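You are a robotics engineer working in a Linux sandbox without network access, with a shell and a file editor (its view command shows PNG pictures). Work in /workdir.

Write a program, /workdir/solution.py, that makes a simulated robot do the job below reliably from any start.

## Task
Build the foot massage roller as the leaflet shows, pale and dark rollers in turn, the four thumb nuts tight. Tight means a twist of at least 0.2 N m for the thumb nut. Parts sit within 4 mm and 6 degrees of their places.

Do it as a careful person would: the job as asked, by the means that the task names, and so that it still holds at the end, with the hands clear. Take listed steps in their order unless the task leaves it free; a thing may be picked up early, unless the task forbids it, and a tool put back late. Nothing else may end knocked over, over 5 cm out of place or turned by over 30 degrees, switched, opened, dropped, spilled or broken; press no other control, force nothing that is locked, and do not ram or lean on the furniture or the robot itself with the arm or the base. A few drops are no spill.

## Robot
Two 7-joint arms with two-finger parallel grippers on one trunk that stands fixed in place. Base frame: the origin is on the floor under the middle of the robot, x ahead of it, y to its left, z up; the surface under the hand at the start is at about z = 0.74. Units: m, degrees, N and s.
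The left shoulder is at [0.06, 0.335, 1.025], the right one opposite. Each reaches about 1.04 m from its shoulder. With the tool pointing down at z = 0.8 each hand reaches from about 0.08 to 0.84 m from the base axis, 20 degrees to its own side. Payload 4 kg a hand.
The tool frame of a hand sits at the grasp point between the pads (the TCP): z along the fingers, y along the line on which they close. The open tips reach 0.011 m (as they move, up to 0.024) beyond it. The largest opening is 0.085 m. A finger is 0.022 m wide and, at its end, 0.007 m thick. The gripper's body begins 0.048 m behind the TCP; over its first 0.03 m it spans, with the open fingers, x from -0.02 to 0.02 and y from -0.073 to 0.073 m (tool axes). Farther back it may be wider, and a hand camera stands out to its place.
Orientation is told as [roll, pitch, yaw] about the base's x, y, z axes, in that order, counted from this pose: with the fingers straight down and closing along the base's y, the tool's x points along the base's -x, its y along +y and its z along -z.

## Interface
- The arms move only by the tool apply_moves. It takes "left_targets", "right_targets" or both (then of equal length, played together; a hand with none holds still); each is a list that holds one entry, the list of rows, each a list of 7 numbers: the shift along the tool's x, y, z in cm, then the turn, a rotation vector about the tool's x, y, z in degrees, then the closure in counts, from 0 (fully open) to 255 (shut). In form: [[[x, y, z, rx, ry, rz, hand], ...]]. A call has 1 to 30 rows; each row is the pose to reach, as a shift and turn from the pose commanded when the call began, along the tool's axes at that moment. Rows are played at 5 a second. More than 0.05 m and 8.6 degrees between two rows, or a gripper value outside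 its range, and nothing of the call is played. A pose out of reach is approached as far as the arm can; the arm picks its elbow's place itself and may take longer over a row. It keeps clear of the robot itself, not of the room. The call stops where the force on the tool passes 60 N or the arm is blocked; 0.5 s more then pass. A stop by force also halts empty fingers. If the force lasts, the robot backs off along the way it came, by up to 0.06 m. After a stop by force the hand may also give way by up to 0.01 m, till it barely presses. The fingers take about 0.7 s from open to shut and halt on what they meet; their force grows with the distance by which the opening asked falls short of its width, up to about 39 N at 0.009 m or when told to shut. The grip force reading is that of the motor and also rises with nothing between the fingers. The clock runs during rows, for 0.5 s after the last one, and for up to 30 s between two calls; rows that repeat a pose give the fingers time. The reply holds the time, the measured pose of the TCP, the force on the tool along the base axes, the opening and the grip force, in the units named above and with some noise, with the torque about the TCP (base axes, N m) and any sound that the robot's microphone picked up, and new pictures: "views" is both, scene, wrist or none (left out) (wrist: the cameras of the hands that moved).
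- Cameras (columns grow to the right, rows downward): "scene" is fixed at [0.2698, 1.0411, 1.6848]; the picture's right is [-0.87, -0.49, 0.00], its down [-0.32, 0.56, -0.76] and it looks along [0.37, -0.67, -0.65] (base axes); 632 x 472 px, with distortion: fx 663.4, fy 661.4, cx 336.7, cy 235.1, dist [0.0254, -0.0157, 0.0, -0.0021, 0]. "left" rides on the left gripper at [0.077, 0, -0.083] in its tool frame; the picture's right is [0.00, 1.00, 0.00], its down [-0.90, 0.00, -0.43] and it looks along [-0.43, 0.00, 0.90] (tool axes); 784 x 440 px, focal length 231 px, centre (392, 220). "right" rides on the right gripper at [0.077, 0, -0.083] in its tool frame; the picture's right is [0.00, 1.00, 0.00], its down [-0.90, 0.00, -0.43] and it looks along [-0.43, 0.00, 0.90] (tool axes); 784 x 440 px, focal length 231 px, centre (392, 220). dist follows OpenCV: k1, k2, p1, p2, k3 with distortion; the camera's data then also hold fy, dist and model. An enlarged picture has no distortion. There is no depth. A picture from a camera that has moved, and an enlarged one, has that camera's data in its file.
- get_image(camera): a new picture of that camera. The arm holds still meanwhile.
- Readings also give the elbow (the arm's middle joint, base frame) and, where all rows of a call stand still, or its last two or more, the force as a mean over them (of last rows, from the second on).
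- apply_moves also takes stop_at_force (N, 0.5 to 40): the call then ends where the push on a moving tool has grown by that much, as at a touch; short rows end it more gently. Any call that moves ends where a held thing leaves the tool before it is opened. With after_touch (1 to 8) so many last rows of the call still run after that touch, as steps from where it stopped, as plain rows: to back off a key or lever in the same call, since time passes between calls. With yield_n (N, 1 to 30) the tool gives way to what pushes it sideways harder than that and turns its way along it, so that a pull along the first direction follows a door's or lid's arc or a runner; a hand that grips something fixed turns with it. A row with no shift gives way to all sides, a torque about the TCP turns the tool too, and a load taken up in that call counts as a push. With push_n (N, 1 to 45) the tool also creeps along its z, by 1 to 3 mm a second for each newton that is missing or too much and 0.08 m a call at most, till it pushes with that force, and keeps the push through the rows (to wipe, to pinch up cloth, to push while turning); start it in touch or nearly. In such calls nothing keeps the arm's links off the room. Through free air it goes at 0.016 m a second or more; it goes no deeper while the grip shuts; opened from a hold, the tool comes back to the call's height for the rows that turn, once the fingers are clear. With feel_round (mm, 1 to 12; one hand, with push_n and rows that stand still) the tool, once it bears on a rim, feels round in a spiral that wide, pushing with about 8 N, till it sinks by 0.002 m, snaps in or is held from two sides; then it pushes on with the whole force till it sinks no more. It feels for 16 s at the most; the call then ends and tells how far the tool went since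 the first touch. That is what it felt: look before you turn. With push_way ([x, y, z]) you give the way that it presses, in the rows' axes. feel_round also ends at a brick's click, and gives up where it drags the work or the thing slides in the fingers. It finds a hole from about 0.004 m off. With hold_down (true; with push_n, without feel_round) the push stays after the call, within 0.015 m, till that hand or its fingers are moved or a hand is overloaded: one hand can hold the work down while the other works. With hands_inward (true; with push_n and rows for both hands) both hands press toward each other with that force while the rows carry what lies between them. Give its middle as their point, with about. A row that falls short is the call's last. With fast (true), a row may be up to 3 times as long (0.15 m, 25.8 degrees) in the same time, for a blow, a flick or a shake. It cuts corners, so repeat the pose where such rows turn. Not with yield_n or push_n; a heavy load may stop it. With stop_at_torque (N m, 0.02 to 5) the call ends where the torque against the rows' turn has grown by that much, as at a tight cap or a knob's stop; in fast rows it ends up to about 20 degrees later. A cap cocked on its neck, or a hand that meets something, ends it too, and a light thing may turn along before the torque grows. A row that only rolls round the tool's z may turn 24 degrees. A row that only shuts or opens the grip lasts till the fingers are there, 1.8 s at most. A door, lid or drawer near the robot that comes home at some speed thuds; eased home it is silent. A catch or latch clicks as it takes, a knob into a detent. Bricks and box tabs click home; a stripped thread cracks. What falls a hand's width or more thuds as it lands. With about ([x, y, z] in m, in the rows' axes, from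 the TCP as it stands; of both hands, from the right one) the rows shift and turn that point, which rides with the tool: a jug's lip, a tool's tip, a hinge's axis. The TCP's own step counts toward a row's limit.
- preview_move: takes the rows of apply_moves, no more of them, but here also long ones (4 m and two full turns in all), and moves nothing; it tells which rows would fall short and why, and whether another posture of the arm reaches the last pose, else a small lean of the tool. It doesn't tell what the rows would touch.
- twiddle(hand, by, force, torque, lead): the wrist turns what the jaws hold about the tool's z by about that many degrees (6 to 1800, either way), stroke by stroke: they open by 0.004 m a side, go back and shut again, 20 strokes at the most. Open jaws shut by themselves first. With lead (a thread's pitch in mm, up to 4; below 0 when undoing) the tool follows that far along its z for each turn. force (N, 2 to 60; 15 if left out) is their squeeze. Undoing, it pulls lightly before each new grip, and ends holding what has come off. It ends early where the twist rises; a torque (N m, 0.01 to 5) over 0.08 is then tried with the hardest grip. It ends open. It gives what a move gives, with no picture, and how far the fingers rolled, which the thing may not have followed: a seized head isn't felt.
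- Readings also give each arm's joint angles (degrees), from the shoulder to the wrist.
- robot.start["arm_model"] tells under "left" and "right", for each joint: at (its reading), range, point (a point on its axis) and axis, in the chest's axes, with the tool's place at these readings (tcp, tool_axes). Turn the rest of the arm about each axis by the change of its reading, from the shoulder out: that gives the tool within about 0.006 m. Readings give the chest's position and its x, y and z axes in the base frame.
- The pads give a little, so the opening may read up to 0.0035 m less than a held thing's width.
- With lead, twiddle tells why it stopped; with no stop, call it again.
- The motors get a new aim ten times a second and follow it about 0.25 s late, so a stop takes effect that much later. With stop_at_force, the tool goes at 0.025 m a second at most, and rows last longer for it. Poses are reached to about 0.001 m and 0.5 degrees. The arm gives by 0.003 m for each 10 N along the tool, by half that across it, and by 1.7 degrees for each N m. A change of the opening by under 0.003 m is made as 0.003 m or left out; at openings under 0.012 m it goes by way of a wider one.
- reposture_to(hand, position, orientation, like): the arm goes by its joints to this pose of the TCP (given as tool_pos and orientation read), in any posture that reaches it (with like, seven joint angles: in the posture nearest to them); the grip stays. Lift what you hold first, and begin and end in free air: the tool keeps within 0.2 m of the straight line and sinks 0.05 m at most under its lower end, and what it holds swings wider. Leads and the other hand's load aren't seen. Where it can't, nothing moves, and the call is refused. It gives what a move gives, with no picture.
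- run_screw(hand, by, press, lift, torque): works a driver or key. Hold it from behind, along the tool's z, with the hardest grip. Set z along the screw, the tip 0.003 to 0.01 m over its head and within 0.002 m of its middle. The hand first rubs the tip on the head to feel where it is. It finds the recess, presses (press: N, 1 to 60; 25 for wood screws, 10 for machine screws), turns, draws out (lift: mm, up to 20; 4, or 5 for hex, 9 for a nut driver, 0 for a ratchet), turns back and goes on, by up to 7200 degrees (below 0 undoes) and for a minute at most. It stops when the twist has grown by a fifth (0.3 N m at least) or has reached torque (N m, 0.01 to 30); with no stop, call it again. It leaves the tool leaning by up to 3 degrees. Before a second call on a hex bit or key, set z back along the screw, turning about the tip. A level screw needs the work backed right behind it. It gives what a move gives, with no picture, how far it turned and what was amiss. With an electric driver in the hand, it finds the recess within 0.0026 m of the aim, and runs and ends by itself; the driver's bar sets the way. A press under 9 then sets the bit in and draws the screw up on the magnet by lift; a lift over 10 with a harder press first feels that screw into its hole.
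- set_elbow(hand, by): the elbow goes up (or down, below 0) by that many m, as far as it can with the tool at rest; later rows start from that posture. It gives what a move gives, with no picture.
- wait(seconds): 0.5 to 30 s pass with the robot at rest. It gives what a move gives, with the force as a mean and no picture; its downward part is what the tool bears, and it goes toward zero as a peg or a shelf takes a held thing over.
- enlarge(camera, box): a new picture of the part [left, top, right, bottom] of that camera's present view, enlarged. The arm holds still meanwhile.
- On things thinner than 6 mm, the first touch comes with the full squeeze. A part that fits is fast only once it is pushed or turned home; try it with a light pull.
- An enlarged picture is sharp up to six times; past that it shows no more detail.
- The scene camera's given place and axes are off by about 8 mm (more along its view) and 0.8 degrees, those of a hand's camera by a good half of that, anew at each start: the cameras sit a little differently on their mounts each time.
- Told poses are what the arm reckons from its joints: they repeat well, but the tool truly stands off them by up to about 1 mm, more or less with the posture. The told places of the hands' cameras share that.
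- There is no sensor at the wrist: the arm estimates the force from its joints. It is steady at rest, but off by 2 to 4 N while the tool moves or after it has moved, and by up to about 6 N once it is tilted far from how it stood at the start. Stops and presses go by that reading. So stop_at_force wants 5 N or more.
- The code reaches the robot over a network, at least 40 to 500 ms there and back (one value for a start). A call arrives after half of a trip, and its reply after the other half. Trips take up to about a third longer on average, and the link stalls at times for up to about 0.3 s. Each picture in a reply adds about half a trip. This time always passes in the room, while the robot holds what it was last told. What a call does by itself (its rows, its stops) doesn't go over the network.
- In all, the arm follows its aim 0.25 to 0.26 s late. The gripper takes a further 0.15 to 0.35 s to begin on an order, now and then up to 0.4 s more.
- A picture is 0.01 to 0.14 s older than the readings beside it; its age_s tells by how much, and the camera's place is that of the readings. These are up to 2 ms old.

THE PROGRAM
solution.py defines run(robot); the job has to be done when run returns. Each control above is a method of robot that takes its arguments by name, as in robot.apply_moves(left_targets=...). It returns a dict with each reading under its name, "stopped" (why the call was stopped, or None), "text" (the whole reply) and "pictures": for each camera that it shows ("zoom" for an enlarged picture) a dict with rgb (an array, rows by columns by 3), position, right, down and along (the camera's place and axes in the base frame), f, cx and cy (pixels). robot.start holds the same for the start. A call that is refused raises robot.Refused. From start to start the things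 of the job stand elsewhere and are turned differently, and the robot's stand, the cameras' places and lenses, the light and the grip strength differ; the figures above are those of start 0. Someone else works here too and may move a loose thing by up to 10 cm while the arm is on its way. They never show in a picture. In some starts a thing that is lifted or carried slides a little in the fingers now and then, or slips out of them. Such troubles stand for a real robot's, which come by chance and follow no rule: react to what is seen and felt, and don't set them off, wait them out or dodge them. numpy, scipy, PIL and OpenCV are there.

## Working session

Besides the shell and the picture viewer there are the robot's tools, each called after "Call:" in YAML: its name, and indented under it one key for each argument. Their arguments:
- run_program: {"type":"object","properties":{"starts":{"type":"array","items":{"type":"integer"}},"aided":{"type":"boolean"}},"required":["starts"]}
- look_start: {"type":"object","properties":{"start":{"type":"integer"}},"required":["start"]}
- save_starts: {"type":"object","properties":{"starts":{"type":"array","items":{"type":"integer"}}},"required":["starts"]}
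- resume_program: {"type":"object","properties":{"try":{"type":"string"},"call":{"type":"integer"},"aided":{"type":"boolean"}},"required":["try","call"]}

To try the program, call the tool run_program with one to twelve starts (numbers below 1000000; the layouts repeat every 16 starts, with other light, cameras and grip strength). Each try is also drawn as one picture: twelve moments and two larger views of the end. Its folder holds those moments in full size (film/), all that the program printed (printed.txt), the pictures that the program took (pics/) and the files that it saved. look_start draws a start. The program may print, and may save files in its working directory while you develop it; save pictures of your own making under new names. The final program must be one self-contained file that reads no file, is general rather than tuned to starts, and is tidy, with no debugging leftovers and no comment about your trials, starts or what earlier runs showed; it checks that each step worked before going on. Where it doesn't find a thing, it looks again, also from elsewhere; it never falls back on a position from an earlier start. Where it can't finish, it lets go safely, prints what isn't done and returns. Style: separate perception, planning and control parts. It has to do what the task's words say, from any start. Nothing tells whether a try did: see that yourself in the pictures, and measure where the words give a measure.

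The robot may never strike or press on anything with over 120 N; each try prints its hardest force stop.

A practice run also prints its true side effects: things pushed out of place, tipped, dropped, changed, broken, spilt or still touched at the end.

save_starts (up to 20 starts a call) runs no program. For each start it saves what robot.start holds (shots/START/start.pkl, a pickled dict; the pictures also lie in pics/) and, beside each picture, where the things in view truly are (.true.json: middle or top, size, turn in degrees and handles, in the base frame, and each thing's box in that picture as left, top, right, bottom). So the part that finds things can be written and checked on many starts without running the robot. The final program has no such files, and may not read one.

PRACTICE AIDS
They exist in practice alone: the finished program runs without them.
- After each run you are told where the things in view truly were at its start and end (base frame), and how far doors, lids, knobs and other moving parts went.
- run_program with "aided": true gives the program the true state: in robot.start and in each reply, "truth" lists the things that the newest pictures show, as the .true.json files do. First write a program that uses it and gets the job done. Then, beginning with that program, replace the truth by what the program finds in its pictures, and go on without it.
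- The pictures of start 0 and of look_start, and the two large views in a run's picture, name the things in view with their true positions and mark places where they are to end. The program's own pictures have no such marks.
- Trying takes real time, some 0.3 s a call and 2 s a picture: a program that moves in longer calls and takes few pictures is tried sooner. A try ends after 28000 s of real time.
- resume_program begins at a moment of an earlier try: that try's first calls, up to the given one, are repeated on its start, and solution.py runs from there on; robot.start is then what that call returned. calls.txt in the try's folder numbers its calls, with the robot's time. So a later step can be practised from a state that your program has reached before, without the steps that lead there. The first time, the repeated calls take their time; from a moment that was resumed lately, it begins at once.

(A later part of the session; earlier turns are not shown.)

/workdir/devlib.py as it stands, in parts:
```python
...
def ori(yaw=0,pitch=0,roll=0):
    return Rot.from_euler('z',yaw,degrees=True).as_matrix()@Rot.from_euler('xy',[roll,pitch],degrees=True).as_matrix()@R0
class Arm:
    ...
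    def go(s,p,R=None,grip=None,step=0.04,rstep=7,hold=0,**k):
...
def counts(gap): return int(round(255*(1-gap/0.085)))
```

Call:
run_program:
  starts: [16,19,20,25,26,28]
  aided: true

```text
start 16: the program ran to its end; ended at 504 s after 419 calls; force stops 0; side effects: none; picture: runs/008_start16/film.png
truly, at the start (base frame, m): roller base middle [0.767, 0.057, 0.775], turned -82.0 degrees; notched bar middle [0.675, 0.272, 0.755], turned -2.0 degrees; top rail middle [0.735, 0.387, 0.746], turned 1.0 degrees; notched bar middle [0.678, 0.333, 0.755], turned -1.0 degrees; top rail middle [0.72, 0.475, 0.746], turned -10.0 degrees; ribbed roller middle [0.714, -0.171, 0.762], turned -68.0 degrees; studded roller middle [0.771, -0.31, 0.762], turned -68.0 degrees; ribbed roller middle [0.733, -0.217, 0.762], turned -68.0 degrees; studded roller middle [0.789, -0.356, 0.762], turned -68.0 degrees; ribbed roller middle [0.752, -0.264, 0.762], turned -68.0 degrees; thumb nut middle [0.594, 0.151, 0.747], turned -168.0 degrees; thumb nut middle [0.632, 0.067, 0.747], turned 177.0 degrees; thumb nut middle [0.604, 0.01, 0.747], turned -162.0 degrees; thumb nut middle [0.545, 0.075, 0.747], turned -159.0 degrees
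truly, at the end (base frame, m): roller base middle [0.656, 0.041, 0.775], turned -90.0 degrees; notched bar middle [0.717, 0.041, 0.773], turned -90.0 degrees; top rail middle [0.716, 0.041, 0.794], turned -90.0 degrees; notched bar middle [0.596, 0.041, 0.773], turned -90.0 degrees; top rail middle [0.596, 0.042, 0.794], turned -90.0 degrees; ribbed roller middle [0.656, 0.141, 0.782], turned -90.0 degrees; studded roller middle [0.657, 0.091, 0.782], turned -90.0 degrees; ribbed roller middle [0.656, 0.041, 0.782], turned -90.0 degrees; studded roller middle [0.656, -0.01, 0.782], turned -90.0 degrees; ribbed roller middle [0.656, -0.059, 0.782], turned -90.0 degrees; thumb nut middle [0.541, 0.159, 0.747], turned -168.0 degrees; thumb nut middle [0.54, 0.091, 0.747], turned -162.0 degrees; roller rest middle [0.752, -0.264, 0.746], turned -68.0 degrees
MOVED LATE nut [0.604 0.01  0.747] [0.561, 0.05, 0.747] -163.0
218.1 slide above ribbed [-2.9  2.2  3.5] tilt 1
299.7 slide above studded [-3.9 -0.1  2.5] tilt 1

start 19: the program ran to its end; ended at 452 s after 412 calls; force stops 0; side effects: fr nut2 on the floor; fr nut3 on the floor; fr nut0 is still touched; picture: runs/008_start19/film.png
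truly, at the start (base frame, m): roller base middle [0.759, 0.071, 0.775], turned -97.0 degrees; notched bar middle [0.704, 0.268, 0.755], turned 4.0 degrees; top rail middle [0.738, 0.372, 0.746], turned 2.0 degrees; notched bar middle [0.73, 0.315, 0.755], turned 0.0 degrees; top rail middle [0.678, 0.437, 0.746], turned 8.0 degrees; ribbed roller middle [0.694, -0.156, 0.762], turned -88.0 degrees; studded roller middle [0.699, -0.305, 0.762], turned -88.0 degrees; ribbed roller middle [0.696, -0.205, 0.762], turned -88.0 degrees; studded roller middle [0.7, -0.355, 0.762], turned -88.0 degrees; ribbed roller middle [0.697, -0.255, 0.762], turned -88.0 degrees; thumb nut middle [0.565, 0.129, 0.747], turned 149.0 degrees; thumb nut middle [0.617, 0.139, 0.747], turned -159.0 degrees; thumb nut middle [0.604, 0.03, 0.747], turned 157.0 degrees; thumb nut middle [0.61, -0.029, 0.747], turned -168.0 degrees
truly, at the end (base frame, m): roller base middle [0.52, -0.023, 0.774], turned -89.0 degrees; notched bar middle [0.58, -0.022, 0.774], turned -89.0 degrees; top rail middle [0.579, -0.022, 0.795], turned -89.0 degrees; notched bar middle [0.61, 0.04, 0.751], turned -89.0 degrees; top rail middle [0.46, -0.025, 0.791], turned -89.0 degrees; ribbed roller middle [0.518, 0.077, 0.776], turned -89.0 degrees; studded roller middle [0.519, 0.027, 0.776], turned -89.0 degrees; ribbed roller middle [0.52, -0.023, 0.776], turned -89.0 degrees; studded roller middle [0.521, -0.073, 0.776], turned -89.0 degrees; ribbed roller middle [0.522, -0.123, 0.776], turned -89.0 degrees; thumb nut middle [0.059, 0.076, 0.152], turned 147.0 degrees; thumb nut middle [0.538, 0.158, 0.747], turned -160.0 degrees; thumb nut middle [0.232, 0.056, 0.007], turned 96.0 degrees; roller rest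 middle [0.698, -0.268, 0.746], turned -85.0 degrees
BAD {'name': 'notched bar', 'centre': [0.716, 0.04, 0.811], 'size': [0.29, 0.022, 0.03], 'yaw': -90.0, 'tilt': 0, 'foot_top_z': [0.796, 0.826]}
BAD {'name': 'notched bar', 'centre': [0.61, 0.04, 0.751], 'size': [0.29, 0.022, 0.03], 'yaw': -89.0, 'tilt': 90, 'foot_top_z': [0.74, 0.762]}
BAD {'name': 'ribbed roller', 'centre': [0.518, 0.077, 0.776], 'size': [0.028, 0.13, 0.028], 'yaw': -89.0, 'tilt': 8, 'foot_top_z': [0.752, 0.799]}
BAD {'name': 'ribbed roller', 'centre': [0.52, -0.023, 0.776], 'size': [0.028, 0.13, 0.028], 'yaw': -89.0, 'tilt': 8, 'foot_top_z': [0.752, 0.799]}
BAD {'name': 'ribbed roller', 'centre': [0.522, -0.123, 0.776], 'size': [0.028, 0.13, 0.028], 'yaw': -89.0, 'tilt': 8, 'foot_top_z': [0.752, 0.799]}
BAD {'name': 'studded roller', 'centre': [0.519, 0.027, 0.776], 'size': [0.028, 0.13, 0.028], 'yaw': -89.0, 'tilt': 8, 'foot_top_z': [0.752, 0.799]}
BAD {'name': 'studded roller', 'centre': [0.521, -0.073, 0.776], 'size': [0.028, 0.13, 0.028], 'yaw': -89.0, 'tilt': 8, 'foot_top_z': [0.752, 0.799]}
BAD {'name': 'top rail', 'centre': [0.46, -0.025, 0.791], 'size': [0.29, 0.022, 0.012], 'yaw': -89.0, 'tilt': 5, 'foot_top_z': [0.772, 0.81]}

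start 20: the program ran to its end; ended at 392 s after 393 calls; force stops 0; side effects: fr nut0 on the floor; fr nut2 on the floor; fr nut3 on the floor; picture: runs/008_start20/film.png
truly, at the start (base frame, m): roller base middle [0.761, 0.057, 0.775], turned -95.0 degrees; notched bar middle [0.68, 0.267, 0.755], turned 3.0 degrees; top rail middle [0.756, 0.387, 0.746], turned 1.0 degrees; notched bar middle [0.72, 0.318, 0.755], turned 2.0 degrees; top rail middle [0.75, 0.447, 0.746], turned 2.0 degrees; ribbed roller middle [0.665, -0.183, 0.762], turned -83.0 degrees; studded roller middle [0.684, -0.331, 0.762], turned -83.0 degrees; ribbed roller middle [0.671, -0.232, 0.762], turned -83.0 degrees; studded roller middle [0.69, -0.381, 0.762], turned -83.0 degrees; ribbed roller middle [0.677, -0.282, 0.762], turned -83.0 degrees; thumb nut middle [0.569, 0.061, 0.747], turned 171.0 degrees; thumb nut middle [0.631, 0.131, 0.747], turned -171.0 degrees; thumb nut middle [0.624, 0.017, 0.747], turned -176.0 degrees; thumb nut middle [0.628, -0.091, 0.747], turned 162.0 degrees; roller rest middle [0.677, -0.282, 0.746], turned -83.0 degrees
truly, at the end (base frame, m): roller base middle [0.519, -0.054, 0.774], turned -87.0 degrees; notched bar middle [0.579, -0.051, 0.774], turned -87.0 degrees; top rail middle [0.579, -0.051, 0.795], turned -87.0 degrees; notched bar middle [0.616, 0.038, 0.751], turned -85.0 degrees; top rail middle [0.459, -0.057, 0.777], turned -87.0 degrees; ribbed roller middle [0.513, 0.047, 0.775], turned -88.0 degrees; studded roller middle [0.516, -0.004, 0.775], turned -87.0 degrees; ribbed roller middle [0.518, -0.053, 0.776], turned -87.0 degrees; studded roller middle [0.522, -0.104, 0.776], turned -87.0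 degrees; ribbed roller middle [0.524, -0.154, 0.776], turned -87.0 degrees; thumb nut middle [0.479, 0.015, 0.768], turned -175.0 degrees; thumb nut middle [0.352, 0.005, 0.007], turned 68.0 degrees; roller rest middle [0.677, -0.305, 0.746], turned -77.0 degrees
BAD {'name': 'notched bar', 'centre': [0.715, 0.043, 0.811], 'size': [0.29, 0.022, 0.03], 'yaw': -89.0, 'tilt': 0, 'foot_top_z': [0.796, 0.826]}
BAD {'name': 'notched bar', 'centre': [0.616, 0.038, 0.751], 'size': [0.29, 0.022, 0.03], 'yaw': -85.0, 'tilt': 90, 'foot_top_z': [0.74, 0.762]}
BAD {'name': 'ribbed roller', 'centre': [0.514, 0.046, 0.775], 'size': [0.028, 0.13, 0.028], 'yaw': -86.0, 'tilt': 8, 'foot_top_z': [0.752, 0.799]}
BAD {'name': 'ribbed roller', 'centre': [0.519, -0.053, 0.776], 'size': [0.028, 0.13, 0.028], 'yaw': -87.0, 'tilt': 8, 'foot_top_z': [0.752, 0.799]}
BAD {'name': 'ribbed roller', 'centre': [0.524, -0.154, 0.776], 'size': [0.028, 0.13, 0.028], 'yaw': -87.0, 'tilt': 8, 'foot_top_z': [0.752, 0.799]}
BAD {'name': 'studded roller', 'centre': [0.517, -0.004, 0.775], 'size': [0.028, 0.13, 0.028], 'yaw': -87.0, 'tilt': 8, 'foot_top_z': [0.752, 0.799]}
BAD {'name': 'studded roller', 'centre': [0.522, -0.104, 0.776], 'size': [0.028, 0.13, 0.028], 'yaw': -87.0, 'tilt': 8, 'foot_top_z': [0.752, 0.799]}
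285.8 slide above rail [-0.6  0.7  2.5] tilt 2
BAD {'name': 'top rail', 'centre': [0.459, -0.057, 0.777], 'size': [0.29, 0.022, 0.012], 'yaw': -87.0, 'tilt': 8, 'foot_top_z': [0.769, 0.785]}
391.5 DROP above nut hand [ 0.5681 -0.0577  0.8422] [0.479, 0.015, 0.768] -175.0 tilt 90 [0.751, 0.785]
END <class '<run_path>.run.<locals>.Lost'>

start 25: the program ran to its end; ended at 494 s after 411 calls; force stops 0; side effects: none; picture: runs/008_start25/film.png
truly, at the start (base frame, m): roller base middle [0.747, 0.033, 0.775], turned -85.0 degrees; notched bar middle [0.718, 0.24, 0.755], turned -11.0 degrees; top rail middle [0.8, 0.39, 0.746], turned 1.0 degrees; notched bar middle [0.768, 0.325, 0.755], turned -4.0 degrees; top rail middle [0.776, 0.468, 0.746], turned 3.0 degrees; ribbed roller middle [0.746, -0.186, 0.762], turned -92.0 degrees; studded roller middle [0.742, -0.336, 0.762], turned -92.0 degrees; ribbed roller middle [0.745, -0.236, 0.762], turned -92.0 degrees; studded roller middle [0.74, -0.386, 0.762], turned -92.0 degrees; ribbed roller middle [0.743, -0.286, 0.762], turned -92.0 degrees; thumb nut middle [0.558, 0.041, 0.747], turned 173.0 degrees; thumb nut middle [0.588, 0.094, 0.747], turned 173.0 degrees; thumb nut middle [0.629, 0.02, 0.747], turned 168.0 degrees; thumb nut middle [0.629, -0.067, 0.747], turned 179.0 degrees; roller rest middle [0.743, -0.286, 0.746], turned -92.0 degrees
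truly, at the end (base frame, m): roller base middle [0.655, 0.04, 0.775], turned -90.0 degrees; notched bar middle [0.716, 0.04, 0.773], turned -90.0 degrees; top rail middle [0.715, 0.04, 0.794], turned -90.0 degrees; notched bar middle [0.595, 0.04, 0.773], turned -90.0 degrees; top rail middle [0.595, 0.04, 0.794], turned -90.0 degrees; studded roller middle [0.656, 0.09, 0.782], turned -90.0 degrees; ribbed roller middle [0.656, 0.04, 0.782], turned -90.0 degrees; studded roller middle [0.656, -0.01, 0.782], turned -90.0 degrees; ribbed roller middle [0.655, -0.06, 0.782], turned -90.0 degrees; thumb nut middle [0.54, 0.09, 0.747], turned 172.0 degrees; thumb nut middle [0.542, 0.159, 0.747], turned 172.0 degrees; thumb nut middle [0.541, 0.018, 0.747], turned 168.0 degrees; thumb nut middle [0.541, -0.05, 0.747], turned 179.0 degrees; roller rest middle [0.743, -0.286, 0.746], turned -92.0 degrees
206.1 slide above ribbed [-2.7  3.   5.3] tilt 1
282.9 slide above studded [-2.9  0.9  3.1] tilt 0
311.4 slide above studded [-2.   0.1  1.1] tilt 1

start 26: the program ran to its end; ended at 529 s after 406 calls; force stops 0; side effects: none; picture: runs/008_start26/film.png
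truly, at the start (base frame, m): roller base middle [0.738, 0.033, 0.775], turned -82.0 degrees; notched bar middle [0.74, 0.247, 0.755], turned -11.0 degrees; top rail middle [0.722, 0.389, 0.746], turned 0.0 degrees; notched bar middle [0.719, 0.324, 0.755], turned 4.0 degrees; top rail middle [0.75, 0.459, 0.746], turned -13.0 degrees; ribbed roller middle [0.781, -0.17, 0.762], turned -93.0 degrees; studded roller middle [0.773, -0.32, 0.762], turned -93.0 degrees; ribbed roller middle [0.778, -0.22, 0.762], turned -93.0 degrees; studded roller middle [0.77, -0.37, 0.762], turned -93.0 degrees; ribbed roller middle [0.776, -0.27, 0.762], turned -93.0 degrees; thumb nut middle [0.575, 0.161, 0.747], turned 169.0 degrees; thumb nut middle [0.597, 0.063, 0.747], turned -175.0 degrees; thumb nut middle [0.6, 0.01, 0.747], turned -179.0 degrees; thumb nut middle [0.549, 0.044, 0.747], turned -175.0 degrees
truly, at the end (base frame, m): roller base middle [0.656, 0.039, 0.775], turned -90.0 degrees; notched bar middle [0.716, 0.039, 0.773], turned -90.0 degrees; top rail middle [0.716, 0.039, 0.794], turned -90.0 degrees; notched bar middle [0.596, 0.039, 0.773], turned -90.0 degrees; top rail middle [0.596, 0.039, 0.798], turned -90.0 degrees; studded roller middle [0.656, 0.089, 0.782], turned -90.0 degrees; ribbed roller middle [0.656, 0.039, 0.782], turned -90.0 degrees; studded roller middle [0.656, -0.011, 0.782], turned -90.0 degrees; ribbed roller middle [0.656, -0.06, 0.782], turned -90.0 degrees; thumb nut middle [0.54, 0.158, 0.747], turned 168.0 degrees; thumb nut middle [0.54, 0.02, 0.747], turned -175.0 degrees; roller rest middle [0.776, -0.27, 0.746], turned -93.0 degrees
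BAD {'name': 'notched bar', 'centre': [0.596, 0.039, 0.803], 'size': [0.29, 0.022, 0.03], 'yaw': -90.0, 'tilt': 4, 'foot_top_z': [0.778, 0.827]}
223.1 slide above ribbed [-1.2  1.3  2.9] tilt 1
BAD {'name': 'top rail', 'centre': [0.596, 0.039, 0.798], 'size': [0.29, 0.022, 0.012], 'yaw': -90.0, 'tilt': 2, 'foot_top_z': [0.788, 0.809]}

start 28: the program ran to its end; ended at 476 s after 420 calls; force stops 0; side effects: none; picture: runs/008_start28/film.png
truly, at the start (base frame, m): roller base middle [0.758, 0.054, 0.775], turned -85.0 degrees; notched bar middle [0.778, 0.274, 0.755], turned -1.0 degrees; top rail middle [0.836, 0.384, 0.746], turned -3.0 degrees; notched bar middle [0.686, 0.324, 0.755], turned -1.0 degrees; top rail middle [0.715, 0.483, 0.746], turned -14.0 degrees; ribbed roller middle [0.717, -0.216, 0.762], turned -115.0 degrees; studded roller middle [0.653, -0.352, 0.762], turned -115.0 degrees; ribbed roller middle [0.696, -0.262, 0.762], turned -115.0 degrees; studded roller middle [0.632, -0.397, 0.762], turned -115.0 degrees; ribbed roller middle [0.674, -0.307, 0.762], turned -115.0 degrees; thumb nut middle [0.592, 0.13, 0.747], turned -162.0 degrees; thumb nut middle [0.569, 0.043, 0.747], turned -175.0 degrees; thumb nut middle [0.632, 0.018, 0.747], turned 174.0 degrees; thumb nut middle [0.572, -0.032, 0.747], turned 155.0 degrees; roller rest middle [0.674, -0.307, 0.746], turned -115.0 degrees
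truly, at the end (base frame, m): roller base middle [0.655, 0.044, 0.775], turned -89.0 degrees; notched bar middle [0.716, 0.046, 0.773], turned -89.0 degrees; top rail middle [0.715, 0.045, 0.794], turned -89.0 degrees; notched bar middle [0.595, 0.043, 0.773], turned -89.0 degrees; top rail middle [0.594, 0.043, 0.798], turned -89.0 degrees; ribbed roller middle [0.653, 0.145, 0.782], turned -89.0 degrees; studded roller middle [0.653, 0.095, 0.782], turned -89.0 degrees; ribbed roller middle [0.654, 0.045, 0.782], turned -89.0 degrees; studded roller middle [0.655, -0.005, 0.782], turned -89.0 degrees; ribbed roller middle [0.657, -0.056, 0.782], turned -89.0 degrees; thumb nut middle [0.541, 0.161, 0.747], turned -164.0 degrees; thumb nut middle [0.541, 0.09, 0.747], turned -173.0 degrees; thumb nut middle [0.541, 0.021, 0.747], turned 172.0 degrees; thumb nut middle [0.539, -0.05, 0.747], turned 155.0 degrees; roller rest middle [0.674, -0.307, 0.746], turned -115.0 degrees
BAD {'name': 'notched bar', 'centre': [0.715, 0.041, 0.803], 'size': [0.29, 0.022, 0.03], 'yaw': -90.0, 'tilt': 4, 'foot_top_z': [0.778, 0.827]}
198.9 slide above ribbed [ 0.1 -0.8 -0.5] tilt 22
BAD {'name': 'top rail', 'centre': [0.594, 0.043, 0.798], 'size': [0.29, 0.022, 0.012], 'yaw': -89.0, 'tilt': 2, 'foot_top_z': [0.788, 0.809]}
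```

```bash
cd /workdir; for D in $(ls runs | tail -6); do echo $D; cut -c1-200 runs/$D/printed.txt | head -14; done
```

```text
008_start16
MOVED LATE nut [0.604 0.01  0.747] [0.561, 0.05, 0.747] -163.0
218.1 slide above ribbed [-2.9  2.2  3.5] tilt 1
299.7 slide above studded [-3.9 -0.1  2.5] tilt 1
008_start19
BAD {'name': 'notched bar', 'centre': [0.716, 0.04, 0.811], 'size': [0.29, 0.022, 0.03], 'yaw': -90.0, 'tilt': 0, 'foot_top_z': [0.796, 0.826]}
BAD {'name': 'notched bar', 'centre': [0.61, 0.04, 0.751], 'size': [0.29, 0.022, 0.03], 'yaw': -89.0, 'tilt': 90, 'foot_top_z': [0.74, 0.762]}
BAD {'name': 'ribbed roller', 'centre': [0.518, 0.077, 0.776], 'size': [0.028, 0.13, 0.028], 'yaw': -89.0, 'tilt': 8, 'foot_top_z': [0.752, 0.799]}
BAD {'name': 'ribbed roller', 'centre': [0.52, -0.023, 0.776], 'size': [0.028, 0.13, 0.028], 'yaw': -89.0, 'tilt': 8, 'foot_top_z': [0.752, 0.799]}
BAD {'name': 'ribbed roller', 'centre': [0.522, -0.123, 0.776], 'size': [0.028, 0.13, 0.028], 'yaw': -89.0, 'tilt': 8, 'foot_top_z': [0.752, 0.799]}
BAD {'name': 'studded roller', 'centre': [0.519, 0.027, 0.776], 'size': [0.028, 0.13, 0.028], 'yaw': -89.0, 'tilt': 8, 'foot_top_z': [0.752, 0.799]}
BAD {'name': 'studded roller', 'centre': [0.521, -0.073, 0.776], 'size': [0.028, 0.13, 0.028], 'yaw': -89.0, 'tilt': 8, 'foot_top_z': [0.752, 0.799]}
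BAD {'name': 'top rail', 'centre': [0.46, -0.025, 0.791], 'size': [0.29, 0.022, 0.012], 'yaw': -89.0, 'tilt': 5, 'foot_top_z': [0.772, 0.81]}
008_start20
BAD {'name': 'notched bar', 'centre': [0.715, 0.043, 0.811], 'size': [0.29, 0.022, 0.03], 'yaw': -89.0, 'tilt': 0, 'foot_top_z': [0.796, 0.826]}
BAD {'name': 'notched bar', 'centre': [0.616, 0.038, 0.751], 'size': [0.29, 0.022, 0.03], 'yaw': -85.0, 'tilt': 90, 'foot_top_z': [0.74, 0.762]}
BAD {'name': 'ribbed roller', 'centre': [0.514, 0.046, 0.775], 'size': [0.028, 0.13, 0.028], 'yaw': -86.0, 'tilt': 8, 'foot_top_z': [0.752, 0.799]}
BAD {'name': 'ribbed roller', 'centre': [0.519, -0.053, 0.776], 'size': [0.028, 0.13, 0.028], 'yaw': -87.0, 'tilt': 8, 'foot_top_z': [0.752, 0.799]}
BAD {'name': 'ribbed roller', 'centre': [0.524, -0.154, 0.776], 'size': [0.028, 0.13, 0.028], 'yaw': -87.0, 'tilt': 8, 'foot_top_z': [0.752, 0.799]}
BAD {'name': 'studded roller', 'centre': [0.517, -0.004, 0.775], 'size': [0.028, 0.13, 0.028], 'yaw': -87.0, 'tilt': 8, 'foot_top_z': [0.752, 0.799]}
BAD {'name': 'studded roller', 'centre': [0.522, -0.104, 0.776], 'size': [0.028, 0.13, 0.028], 'yaw': -87.0, 'tilt': 8, 'foot_top_z': [0.752, 0.799]}
285.8 slide above rail [-0.6  0.7  2.5] tilt 2
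BAD {'name': 'top rail', 'centre': [0.459, -0.057, 0.777], 'size': [0.29, 0.022, 0.012], 'yaw': -87.0, 'tilt': 8, 'foot_top_z': [0.769, 0.785]}
391.5 DROP above nut hand [ 0.5681 -0.0577  0.8422] [0.479, 0.015, 0.768] -175.0 tilt 90 [0.751, 0.785]
END <class '<run_path>.run.<locals>.Lost'> 
008_start25
206.1 slide above ribbed [-2.7  3.   5.3] tilt 1
282.9 slide above studded [-2.9  0.9  3.1] tilt 0
311.4 slide above studded [-2.   0.1  1.1] tilt 1
008_start26
BAD {'name': 'notched bar', 'centre': [0.596, 0.039, 0.803], 'size': [0.29, 0.022, 0.03], 'yaw': -90.0, 'tilt': 4, 'foot_top_z': [0.778, 0.827]}
223.1 slide above ribbed [-1.2  1.3  2.9] tilt 1
BAD {'name': 'top rail', 'centre': [0.596, 0.039, 0.798], 'size': [0.29, 0.022, 0.012], 'yaw': -90.0, 'tilt': 2, 'foot_top_z': [0.788, 0.809]}
008_start28
BAD {'name': 'notched bar', 'centre': [0.715, 0.041, 0.803], 'size': [0.29, 0.022, 0.03], 'yaw': -90.0, 'tilt': 4, 'foot_top_z': [0.778, 0.827]}
198.9 slide above ribbed [ 0.1 -0.8 -0.5] tilt 22
BAD {'name': 'top rail', 'centre': [0.594, 0.043, 0.798], 'size': [0.29, 0.022, 0.012], 'yaw': -89.0, 'tilt': 2, 'foot_top_z': [0.788, 0.809]}
```

```bash
cd /workdir; cp exp.py tmp/exp_aided.py
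cat > exp.py <<'EOF'
def run(robot):
    L=Arm(robot,'left'); Rr=Arm(robot,'right'); Arm.report=lambda s,*a: None
    data=[]
    def shot(A,tag,p,R):
        A.go(p,R,hold=2,views='wrist'); c=A.last['pictures'][A.side]
        data.append(dict(side=A.side,tag=tag,cam=c,p=A.p,R=A.R,q=A.last[A.side+'_joint angles'],gap=A.last[A.side+'_finger_gap'],truth=A.last['truth'],err=A.p-p))
    def nadir(x,y,h,R): return np.array([x,y,0.74+h])-R@[0.077,0,-0.083]
    for A,sg in ((L,1),(Rr,-1)):
        A.last=robot.reposture_to(hand=A.side,position=[0.5,0.38*sg,1.0],orientation=[0,0,90*sg],like=[-9,30,-17,80,8,71,85])
    b=np.array([0.77,0.05,0])
    for A,sg,ys in ((L,1,(0.47,0.33,0.19,0.05)),(Rr,-1,(-0.37,-0.23,-0.09,0.05))):
        for y in ys: R=ori(179*sg,25); shot(A,'survey',nadir(0.70,y,0.32,R),R)
        T=[t for d in data for t in d['truth'] if 'base' in t['name']]; b=np.array(T[0]['centre'])*[1,1,0]
        for yaw,pitch,dx,dy,h in ((179,25,-0.10,0.06,0.23),(135,25,-0.12,0.10,0.23),(90,25,-0.08,0.12,0.23),(100,0,-0.12,0.22,0.21),(50,0,-0.19,0.16,0.21),(0,0,-0.22,0.10,0.21)):
            R=ori(yaw*sg,pitch); shot(A,'cal',nadir(b[0]+dx,b[1]+dy*sg,h,R),R)
        A.go([0.55,0.3*sg,0.95],ori(90*sg,0))
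        for name in (('bar','rail') if A is L else ('ribbed','studded')):
            t=[t for d in data for t in d['truth'] if name in t['name']][0]; y=(t['yaw']+90)%180-90 if A is L else (t['yaw']+180)%180-90
            A.grip=counts(0.04); shot(A,name,np.array([*t['centre'][:2],0.86]),ori(180+y,25))
        A.go([0.5,0.38*sg,1.0],ori(120*sg,0))
    pickle.dump(data,open('data.pkl','wb'))
    print(max(np.linalg.norm(d['err']) for d in data))
EOF
cat devlib.py exp.py > solution.py
```

```text
(no output)
```

Call:
run_program:
  starts: [97,98,101,102,103,107,109,110,111,96]
  aided: true

```text
start 97: the program ran to its end; ended at 75 s after 30 calls; force stops 0; side effects: none; picture: runs/009_start97/film.png
truly, at the start (base frame, m): roller base middle [0.77, 0.065, 0.775], turned -101.0 degrees; notched bar middle [0.73, 0.262, 0.755], turned 1.0 degrees; top rail middle [0.767, 0.387, 0.746], turned 0.0 degrees; notched bar middle [0.773, 0.32, 0.755], turned 3.0 degrees; top rail middle [0.694, 0.47, 0.746], turned 2.0 degrees; ribbed roller middle [0.633, -0.151, 0.762], turned -65.0 degrees; studded roller middle [0.695, -0.287, 0.762], turned -65.0 degrees; ribbed roller middle [0.653, -0.196, 0.762], turned -65.0 degrees; studded roller middle [0.716, -0.333, 0.762], turned -65.0 degrees; ribbed roller middle [0.674, -0.242, 0.762], turned -65.0 degrees; thumb nut middle [0.605, 0.198, 0.747], turned 163.0 degrees; thumb nut middle [0.611, 0.126, 0.747], turned -179.0 degrees; thumb nut middle [0.591, 0.064, 0.747], turned 148.0 degrees; thumb nut middle [0.586, -0.04, 0.747], turned 176.0 degrees; roller rest middle [0.674, -0.242, 0.746], turned -65.0 degrees
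truly, at the end (base frame, m): roller base middle [0.77, 0.065, 0.775], turned -101.0 degrees; notched bar middle [0.73, 0.262, 0.755], turned 1.0 degrees; top rail middle [0.767, 0.387, 0.746], turned 0.0 degrees; notched bar middle [0.773, 0.32, 0.755], turned 3.0 degrees; top rail middle [0.694, 0.47, 0.746], turned 2.0 degrees; ribbed roller middle [0.633, -0.151, 0.762], turned -65.0 degrees; studded roller middle [0.695, -0.287, 0.762], turned -65.0 degrees; ribbed roller middle [0.653, -0.196, 0.762], turned -65.0 degrees; studded roller middle [0.716, -0.333, 0.762], turned -65.0 degrees; ribbed roller middle [0.674, -0.242, 0.762], turned -65.0 degrees; thumb nut middle [0.605, 0.198, 0.747], turned 163.0 degrees; thumb nut middle [0.611, 0.126, 0.747], turned -179.0 degrees; thumb nut middle [0.591, 0.064, 0.747], turned 148.0 degrees; thumb nut middle [0.586, -0.04, 0.747], turned 176.0 degrees; roller rest middle [0.674, -0.242, 0.746], turned -65.0 degrees
0.001636536983243713

start 98: the program ran to its end; ended at 94 s after 30 calls; force stops 0; side effects: none; picture: runs/009_start98/film.png
truly, at the start (base frame, m): roller base middle [0.801, 0.067, 0.775], turned -93.0 degrees; notched bar middle [0.715, 0.252, 0.755], turned 3.0 degrees; top rail middle [0.783, 0.382, 0.746], turned -1.0 degrees; notched bar middle [0.709, 0.316, 0.755], turned -7.0 degrees; top rail middle [0.745, 0.483, 0.746], turned -1.0 degrees; ribbed roller middle [0.752, -0.159, 0.762], turned -89.0 degrees; studded roller middle [0.755, -0.309, 0.762], turned -89.0 degrees; ribbed roller middle [0.753, -0.209, 0.762], turned -89.0 degrees; studded roller middle [0.756, -0.359, 0.762], turned -89.0 degrees; ribbed roller middle [0.754, -0.259,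 0.762], turned -89.0 degrees; thumb nut middle [0.668, 0.07, 0.747], turned -172.0 degrees; thumb nut middle [0.676, -0.025, 0.747], turned 175.0 degrees; thumb nut middle [0.616, 0.018, 0.747], turned 154.0 degrees; thumb nut middle [0.612, -0.054, 0.747], turned -148.0 degrees
truly, at the end (base frame, m): roller base middle [0.801, 0.067, 0.775], turned -93.0 degrees; notched bar middle [0.715, 0.252, 0.755], turned 3.0 degrees; top rail middle [0.783, 0.382, 0.746], turned -1.0 degrees; notched bar middle [0.709, 0.316, 0.755], turned -7.0 degrees; top rail middle [0.745, 0.483, 0.746], turned -1.0 degrees; ribbed roller middle [0.752, -0.159, 0.762], turned -89.0 degrees; studded roller middle [0.755, -0.309, 0.762], turned -89.0 degrees; ribbed roller middle [0.753, -0.209, 0.762], turned -89.0 degrees; studded roller middle [0.756, -0.359, 0.762], turned -89.0 degrees; ribbed roller middle [0.754, -0.259, 0.762], turned -89.0 degrees; thumb nut middle [0.668, 0.07, 0.747], turned -172.0 degrees; thumb nut middle [0.616, 0.018, 0.747], turned 154.0 degrees; roller rest middle [0.754, -0.259, 0.746], turned -89.0 degrees
0.0019339079605813494

start 101: the program ran to its end; ended at 84 s after 30 calls; force stops 0; side effects: none; picture: runs/009_start101/film.png
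truly, at the start (base frame, m): roller base middle [0.795, 0.071, 0.775], turned -102.0 degrees; notched bar middle [0.75, 0.263, 0.755], turned 1.0 degrees; top rail middle [0.77, 0.366, 0.746], turned 2.0 degrees; notched bar middle [0.703, 0.305, 0.755], turned 0.0 degrees; top rail middle [0.736, 0.453, 0.746], turned 11.0 degrees; ribbed roller middle [0.708, -0.159, 0.762], turned -75.0 degrees; studded roller middle [0.746, -0.304, 0.762], turned -75.0 degrees; ribbed roller middle [0.721, -0.208, 0.762], turned -75.0 degrees; studded roller middle [0.759, -0.353, 0.762], turned -75.0 degrees; ribbed roller middle [0.733, -0.256, 0.762], turned -75.0 degrees; thumb nut middle [0.626, 0.203, 0.747], turned 156.0 degrees; thumb nut middle [0.643, 0.134, 0.747], turned -163.0 degrees; thumb nut middle [0.608, 0.019, 0.747], turned -163.0 degrees; thumb nut middle [0.563, 0.077, 0.747], turned 164.0 degrees; roller rest middle [0.733, -0.256, 0.746], turned -75.0 degrees
truly, at the end (base frame, m): roller base middle [0.795, 0.071, 0.775], turned -102.0 degrees; notched bar middle [0.75, 0.263, 0.755], turned 1.0 degrees; top rail middle [0.77, 0.366, 0.746], turned 2.0 degrees; notched bar middle [0.703, 0.305, 0.755], turned 0.0 degrees; top rail middle [0.736, 0.453, 0.746], turned 11.0 degrees; ribbed roller middle [0.708, -0.159, 0.762], turned -75.0 degrees; studded roller middle [0.746, -0.304, 0.762], turned -75.0 degrees; ribbed roller middle [0.721, -0.208, 0.762], turned -75.0 degrees; studded roller middle [0.759, -0.353, 0.762], turned -75.0 degrees; ribbed roller middle [0.733, -0.256, 0.762], turned -75.0 degrees; thumb nut middle [0.626, 0.203, 0.747], turned 156.0 degrees; thumb nut middle [0.643, 0.134, 0.747], turned -163.0 degrees; thumb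 nut middle [0.608, 0.019, 0.747], turned -163.0 degrees; roller rest middle [0.733, -0.256, 0.746], turned -75.0 degrees
0.0015132745950421503

start 102: the program ran to its end; ended at 74 s after 30 calls; force stops 0; side effects: none; picture: runs/009_start102/film.png
truly, at the start (base frame, m): roller base middle [0.795, 0.033, 0.775], turned -97.0 degrees; notched bar middle [0.67, 0.23, 0.755], turned 3.0 degrees; top rail middle [0.734, 0.345, 0.746], turned -5.0 degrees; notched bar middle [0.776, 0.282, 0.755], turned -1.0 degrees; top rail middle [0.814, 0.413, 0.746], turned -2.0 degrees; ribbed roller middle [0.64, -0.202, 0.762], turned -68.0 degrees; studded roller middle [0.695, -0.341, 0.762], turned -68.0 degrees; ribbed roller middle [0.658, -0.248, 0.762], turned -68.0 degrees; studded roller middle [0.714, -0.388, 0.762], turned -68.0 degrees; ribbed roller middle [0.677, -0.295, 0.762], turned -68.0 degrees; thumb nut middle [0.646, 0.141, 0.747], turned 177.0 degrees; thumb nut middle [0.586, 0.125, 0.747], turned -168.0 degrees; thumb nut middle [0.665, 0.013, 0.747], turned -169.0 degrees; thumb nut middle [0.591, -0.002, 0.747], turned 143.0 degrees; roller rest middle [0.677, -0.295, 0.746], turned -68.0 degrees
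truly, at the end (base frame, m): roller base middle [0.795, 0.033, 0.775], turned -97.0 degrees; notched bar middle [0.67, 0.23, 0.755], turned 3.0 degrees; top rail middle [0.734, 0.345, 0.746], turned -5.0 degrees; notched bar middle [0.776, 0.282, 0.755], turned -1.0 degrees; top rail middle [0.814, 0.413, 0.746], turned -2.0 degrees; ribbed roller middle [0.64, -0.202, 0.762], turned -68.0 degrees; studded roller middle [0.695, -0.341, 0.762], turned -68.0 degrees; ribbed roller middle [0.658, -0.248, 0.762], turned -68.0 degrees; studded roller middle [0.714, -0.388, 0.762], turned -68.0 degrees; ribbed roller middle [0.677, -0.295, 0.762], turned -68.0 degrees; thumb nut middle [0.646, 0.141, 0.747], turned 177.0 degrees; thumb nut middle [0.586, 0.125, 0.747], turned -168.0 degrees; thumb nut middle [0.665, 0.013, 0.747], turned -169.0 degrees; thumb nut middle [0.591, -0.002, 0.747], turned 143.0 degrees; roller rest middle [0.677, -0.295, 0.746], turned -68.0 degrees
0.0014602271122882207

start 103: the program ran to its end; ended at 79 s after 30 calls; force stops 0; side effects: none; picture: runs/009_start103/film.png
truly, at the start (base frame, m): roller base middle [0.797, 0.047, 0.775], turned -110.0 degrees; notched bar middle [0.756, 0.253, 0.755], turned -5.0 degrees; top rail middle [0.741, 0.394, 0.746], turned 1.0 degrees; notched bar middle [0.715, 0.317, 0.755], turned 0.0 degrees; top rail middle [0.81, 0.465, 0.746], turned -3.0 degrees; ribbed roller middle [0.737, -0.185, 0.762], turned -98.0 degrees; studded roller middle [0.715, -0.333, 0.762], turned -98.0 degrees; ribbed roller middle [0.73, -0.234, 0.762], turned -98.0 degrees; studded roller middle [0.708, -0.383, 0.762], turned -98.0 degrees; ribbed roller middle [0.722, -0.284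, 0.762], turned -98.0 degrees; thumb nut middle [0.606, 0.134, 0.747], turned -168.0 degrees; thumb nut middle [0.566, 0.057, 0.747], turned -175.0 degrees; thumb nut middle [0.62, 0.084, 0.747], turned -157.0 degrees; thumb nut middle [0.63, -0.066, 0.747], turned 179.0 degrees; roller rest middle [0.722, -0.284, 0.746], turned -98.0 degrees
truly, at the end (base frame, m): roller base middle [0.797, 0.047, 0.775], turned -110.0 degrees; notched bar middle [0.756, 0.253, 0.755], turned -5.0 degrees; top rail middle [0.741, 0.394, 0.746], turned 1.0 degrees; notched bar middle [0.715, 0.317, 0.755], turned 0.0 degrees; top rail middle [0.81, 0.465, 0.746], turned -3.0 degrees; ribbed roller middle [0.737, -0.185, 0.762], turned -98.0 degrees; studded roller middle [0.715, -0.333, 0.762], turned -98.0 degrees; ribbed roller middle [0.73, -0.234, 0.762], turned -98.0 degrees; studded roller middle [0.708, -0.383, 0.762], turned -98.0 degrees; ribbed roller middle [0.722, -0.284, 0.762], turned -98.0 degrees; thumb nut middle [0.606, 0.134, 0.747], turned -168.0 degrees; thumb nut middle [0.566, 0.057, 0.747], turned -175.0 degrees; thumb nut middle [0.62, 0.084, 0.747], turned -157.0 degrees; roller rest middle [0.722, -0.284, 0.746], turned -98.0 degrees
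0.0011818064511548085

start 107: the program ran to its end; ended at 88 s after 30 calls; force stops 0; side effects: none; picture: runs/009_start107/film.png
truly, at the start (base frame, m): roller base middle [0.78, 0.067, 0.775], turned -84.0 degrees; notched bar middle [0.741, 0.266, 0.755], turned 2.0 degrees; top rail middle [0.742, 0.38, 0.746], turned -2.0 degrees; notched bar middle [0.697, 0.315, 0.755], turned 0.0 degrees; top rail middle [0.805, 0.443, 0.746], turned -7.0 degrees; ribbed roller middle [0.714, -0.157, 0.762], turned -120.0 degrees; studded roller middle [0.64, -0.287, 0.762], turned -120.0 degrees; ribbed roller middle [0.69, -0.2, 0.762], turned -120.0 degrees; studded roller middle [0.616, -0.33, 0.762], turned -120.0 degrees; ribbed roller middle [0.665, -0.243, 0.762], turned -120.0 degrees; thumb nut middle [0.577, 0.164, 0.747], turned -158.0 degrees; thumb nut middle [0.607, 0.089, 0.747], turned -155.0 degrees; thumb nut middle [0.662, 0.048, 0.747], turned 176.0 degrees; thumb nut middle [0.579, 0.003, 0.747], turned 169.0 degrees; roller rest middle [0.665, -0.243, 0.746], turned -120.0 degrees
truly, at the end (base frame, m): roller base middle [0.78, 0.067, 0.775], turned -84.0 degrees; notched bar middle [0.741, 0.266, 0.755], turned 2.0 degrees; top rail middle [0.742, 0.38, 0.746], turned -2.0 degrees; notched bar middle [0.697, 0.315, 0.755], turned 0.0 degrees; top rail middle [0.805, 0.443, 0.746], turned -7.0 degrees; ribbed roller middle [0.714, -0.157, 0.762], turned -120.0 degrees; studded roller middle [0.64, -0.287, 0.762], turned -120.0 degrees; ribbed roller middle [0.69, -0.2, 0.762], turned -120.0 degrees; studded roller middle [0.616, -0.33, 0.762], turned -120.0 degrees; ribbed roller middle [0.665, -0.243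, 0.762], turned -120.0 degrees; thumb nut middle [0.607, 0.089, 0.747], turned -155.0 degrees; thumb nut middle [0.662, 0.048, 0.747], turned 176.0 degrees; thumb nut middle [0.579, 0.003, 0.747], turned 169.0 degrees; roller rest middle [0.665, -0.243, 0.746], turned -120.0 degrees
0.001661324772583619

start 109: the program ran to its end; ended at 88 s after 30 calls; force stops 0; side effects: none; picture: runs/009_start109/film.png
truly, at the start (base frame, m): roller base middle [0.76, 0.051, 0.775], turned -97.0 degrees; notched bar middle [0.725, 0.246, 0.755], turned 1.0 degrees; top rail middle [0.698, 0.383, 0.746], turned 0.0 degrees; notched bar middle [0.794, 0.325, 0.755], turned 2.0 degrees; top rail middle [0.67, 0.473, 0.746], turned 5.0 degrees; ribbed roller middle [0.686, -0.177, 0.762], turned -69.0 degrees; studded roller middle [0.739, -0.317, 0.762], turned -69.0 degrees; ribbed roller middle [0.704, -0.224, 0.762], turned -69.0 degrees; studded roller middle [0.757, -0.364, 0.762], turned -69.0 degrees; ribbed roller middle [0.722, -0.271, 0.762], turned -69.0 degrees; thumb nut middle [0.547, 0.097, 0.747], turned 152.0 degrees; thumb nut middle [0.607, 0.082, 0.747], turned -154.0 degrees; thumb nut middle [0.609, 0.031, 0.747], turned 169.0 degrees; thumb nut middle [0.616, -0.067, 0.747], turned 167.0 degrees; roller rest middle [0.722, -0.271, 0.746], turned -69.0 degrees
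truly, at the end (base frame, m): roller base middle [0.76, 0.051, 0.775], turned -97.0 degrees; notched bar middle [0.725, 0.246, 0.755], turned 1.0 degrees; top rail middle [0.698, 0.383, 0.746], turned 0.0 degrees; notched bar middle [0.794, 0.325, 0.755], turned 2.0 degrees; top rail middle [0.67, 0.473, 0.746], turned 5.0 degrees; ribbed roller middle [0.686, -0.177, 0.762], turned -69.0 degrees; studded roller middle [0.739, -0.317, 0.762], turned -69.0 degrees; ribbed roller middle [0.704, -0.224, 0.762], turned -69.0 degrees; studded roller middle [0.757, -0.364, 0.762], turned -69.0 degrees; ribbed roller middle [0.722, -0.271, 0.762], turned -69.0 degrees; thumb nut middle [0.547, 0.097, 0.747], turned 152.0 degrees; thumb nut middle [0.607, 0.082, 0.747], turned -154.0 degrees; thumb nut middle [0.609, 0.031, 0.747], turned 169.0 degrees; roller rest middle [0.722, -0.271, 0.746], turned -69.0 degrees
0.0015937487051730858

start 110: the program ran to its end; ended at 88 s after 30 calls; force stops 0; side effects: none; picture: runs/009_start110/film.png
truly, at the start (base frame, m): roller base middle [0.727, 0.049, 0.775], turned -88.0 degrees; notched bar middle [0.723, 0.233, 0.755], turned -4.0 degrees; top rail middle [0.713, 0.382, 0.746], turned 5.0 degrees; notched bar middle [0.752, 0.305, 0.755], turned 8.0 degrees; top rail middle [0.784, 0.45, 0.746], turned 3.0 degrees; ribbed roller middle [0.777, -0.202, 0.762], turned -122.0 degrees; studded roller middle [0.698, -0.329, 0.762], turned -122.0 degrees; ribbed roller middle [0.751, -0.244, 0.762], turned -122.0 degrees; studded roller middle [0.671, -0.371, 0.762], turned -122.0 degrees; ribbed roller middle [0.724, -0.286, 0.762], turned -122.0 degrees; thumb nut middle [0.582, 0.149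, 0.747], turned 156.0 degrees; thumb nut middle [0.583, 0.089, 0.747], turned -167.0 degrees; thumb nut middle [0.592, 0.042, 0.747], turned 161.0 degrees; thumb nut middle [0.611, -0.071, 0.747], turned 156.0 degrees
truly, at the end (base frame, m): roller base middle [0.727, 0.049, 0.775], turned -88.0 degrees; notched bar middle [0.723, 0.233, 0.755], turned -4.0 degrees; top rail middle [0.713, 0.382, 0.746], turned 5.0 degrees; notched bar middle [0.752, 0.305, 0.755], turned 8.0 degrees; top rail middle [0.784, 0.45, 0.746], turned 3.0 degrees; ribbed roller middle [0.777, -0.202, 0.762], turned -122.0 degrees; studded roller middle [0.698, -0.329, 0.762], turned -122.0 degrees; ribbed roller middle [0.751, -0.244, 0.762], turned -122.0 degrees; studded roller middle [0.671, -0.371, 0.762], turned -122.0 degrees; ribbed roller middle [0.724, -0.286, 0.762], turned -122.0 degrees; thumb nut middle [0.582, 0.149, 0.747], turned 156.0 degrees; thumb nut middle [0.583, 0.089, 0.747], turned -167.0 degrees; thumb nut middle [0.592, 0.042, 0.747], turned 161.0 degrees; thumb nut middle [0.611, -0.071, 0.747], turned 156.0 degrees; roller rest middle [0.724, -0.286, 0.746], turned -122.0 degrees
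0.0019295314308168045

start 111: the program ran to its end; ended at 80 s after 30 calls; force stops 0; side effects: none; picture: runs/009_start111/film.png
truly, at the start (base frame, m): roller base middle [0.798, 0.05, 0.775], turned -84.0 degrees; notched bar middle [0.753, 0.267, 0.755], turned 4.0 degrees; top rail middle [0.736, 0.384, 0.746], turned -2.0 degrees; notched bar middle [0.73, 0.336, 0.755], turned 0.0 degrees; top rail middle [0.683, 0.456, 0.746], turned -12.0 degrees; ribbed roller middle [0.603, -0.171, 0.762], turned -60.0 degrees; studded roller middle [0.679, -0.3, 0.762], turned -60.0 degrees; ribbed roller middle [0.628, -0.214, 0.762], turned -60.0 degrees; studded roller middle [0.704, -0.343, 0.762], turned -60.0 degrees; ribbed roller middle [0.654, -0.257, 0.762], turned -60.0 degrees; thumb nut middle [0.611, 0.198, 0.747], turned 147.0 degrees; thumb nut middle [0.671, 0.08, 0.747], turned 174.0 degrees; thumb nut middle [0.603, 0.004, 0.747], turned -164.0 degrees; thumb nut middle [0.646, -0.066, 0.747], turned 158.0 degrees; roller rest middle [0.654, -0.257, 0.746], turned -60.0 degrees
truly, at the end (base frame, m): roller base middle [0.798, 0.05, 0.775], turned -84.0 degrees; notched bar middle [0.753, 0.267, 0.755], turned 4.0 degrees; top rail middle [0.736, 0.384, 0.746], turned -2.0 degrees; notched bar middle [0.73, 0.336, 0.755], turned 0.0 degrees; top rail middle [0.683, 0.456, 0.746], turned -12.0 degrees; ribbed roller middle [0.603, -0.171, 0.762], turned -60.0 degrees; studded roller middle [0.679, -0.3, 0.762], turned -60.0 degrees; ribbed roller middle [0.628, -0.214, 0.762], turned -60.0 degrees; studded roller middle [0.704, -0.343, 0.762], turned -60.0 degrees; ribbed roller middle [0.654, -0.257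, 0.762], turned -60.0 degrees; thumb nut middle [0.671, 0.08, 0.747], turned 174.0 degrees; thumb nut middle [0.603, 0.004, 0.747], turned -164.0 degrees; thumb nut middle [0.646, -0.066, 0.747], turned 158.0 degrees; roller rest middle [0.654, -0.257, 0.746], turned -60.0 degrees
0.0033511192160232215

start 96: the program ran to its end; ended at 75 s after 30 calls; force stops 0; side effects: none; picture: runs/009_start96/film.png
truly, at the start (base frame, m): roller base middle [0.767, 0.057, 0.775], turned -82.0 degrees; notched bar middle [0.675, 0.272, 0.755], turned -2.0 degrees; top rail middle [0.735, 0.387, 0.746], turned 1.0 degrees; notched bar middle [0.678, 0.333, 0.755], turned -1.0 degrees; top rail middle [0.72, 0.475, 0.746], turned -10.0 degrees; ribbed roller middle [0.714, -0.171, 0.762], turned -68.0 degrees; studded roller middle [0.771, -0.31, 0.762], turned -68.0 degrees; ribbed roller middle [0.733, -0.217, 0.762], turned -68.0 degrees; studded roller middle [0.789, -0.356, 0.762], turned -68.0 degrees; ribbed roller middle [0.752, -0.264, 0.762], turned -68.0 degrees; thumb nut middle [0.594, 0.151, 0.747], turned -168.0 degrees; thumb nut middle [0.632, 0.067, 0.747], turned 177.0 degrees; thumb nut middle [0.604, 0.01, 0.747], turned -162.0 degrees; thumb nut middle [0.545, 0.075, 0.747], turned -159.0 degrees; roller rest middle [0.752, -0.264, 0.746], turned -68.0 degrees
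truly, at the end (base frame, m): roller base middle [0.767, 0.057, 0.775], turned -82.0 degrees; notched bar middle [0.675, 0.272, 0.755], turned -2.0 degrees; top rail middle [0.735, 0.387, 0.746], turned 1.0 degrees; notched bar middle [0.678, 0.333, 0.755], turned -1.0 degrees; top rail middle [0.72, 0.475, 0.746], turned -10.0 degrees; ribbed roller middle [0.714, -0.171, 0.762], turned -68.0 degrees; studded roller middle [0.771, -0.31, 0.762], turned -68.0 degrees; ribbed roller middle [0.733, -0.217, 0.762], turned -68.0 degrees; studded roller middle [0.789, -0.356, 0.762], turned -68.0 degrees; ribbed roller middle [0.752, -0.264, 0.762], turned -68.0 degrees; thumb nut middle [0.594, 0.151, 0.747], turned -168.0 degrees; thumb nut middle [0.632, 0.067, 0.747], turned 177.0 degrees; thumb nut middle [0.604, 0.01, 0.747], turned -162.0 degrees; roller rest middle [0.752, -0.264, 0.746], turned -68.0 degrees
0.0014311022534720594
```

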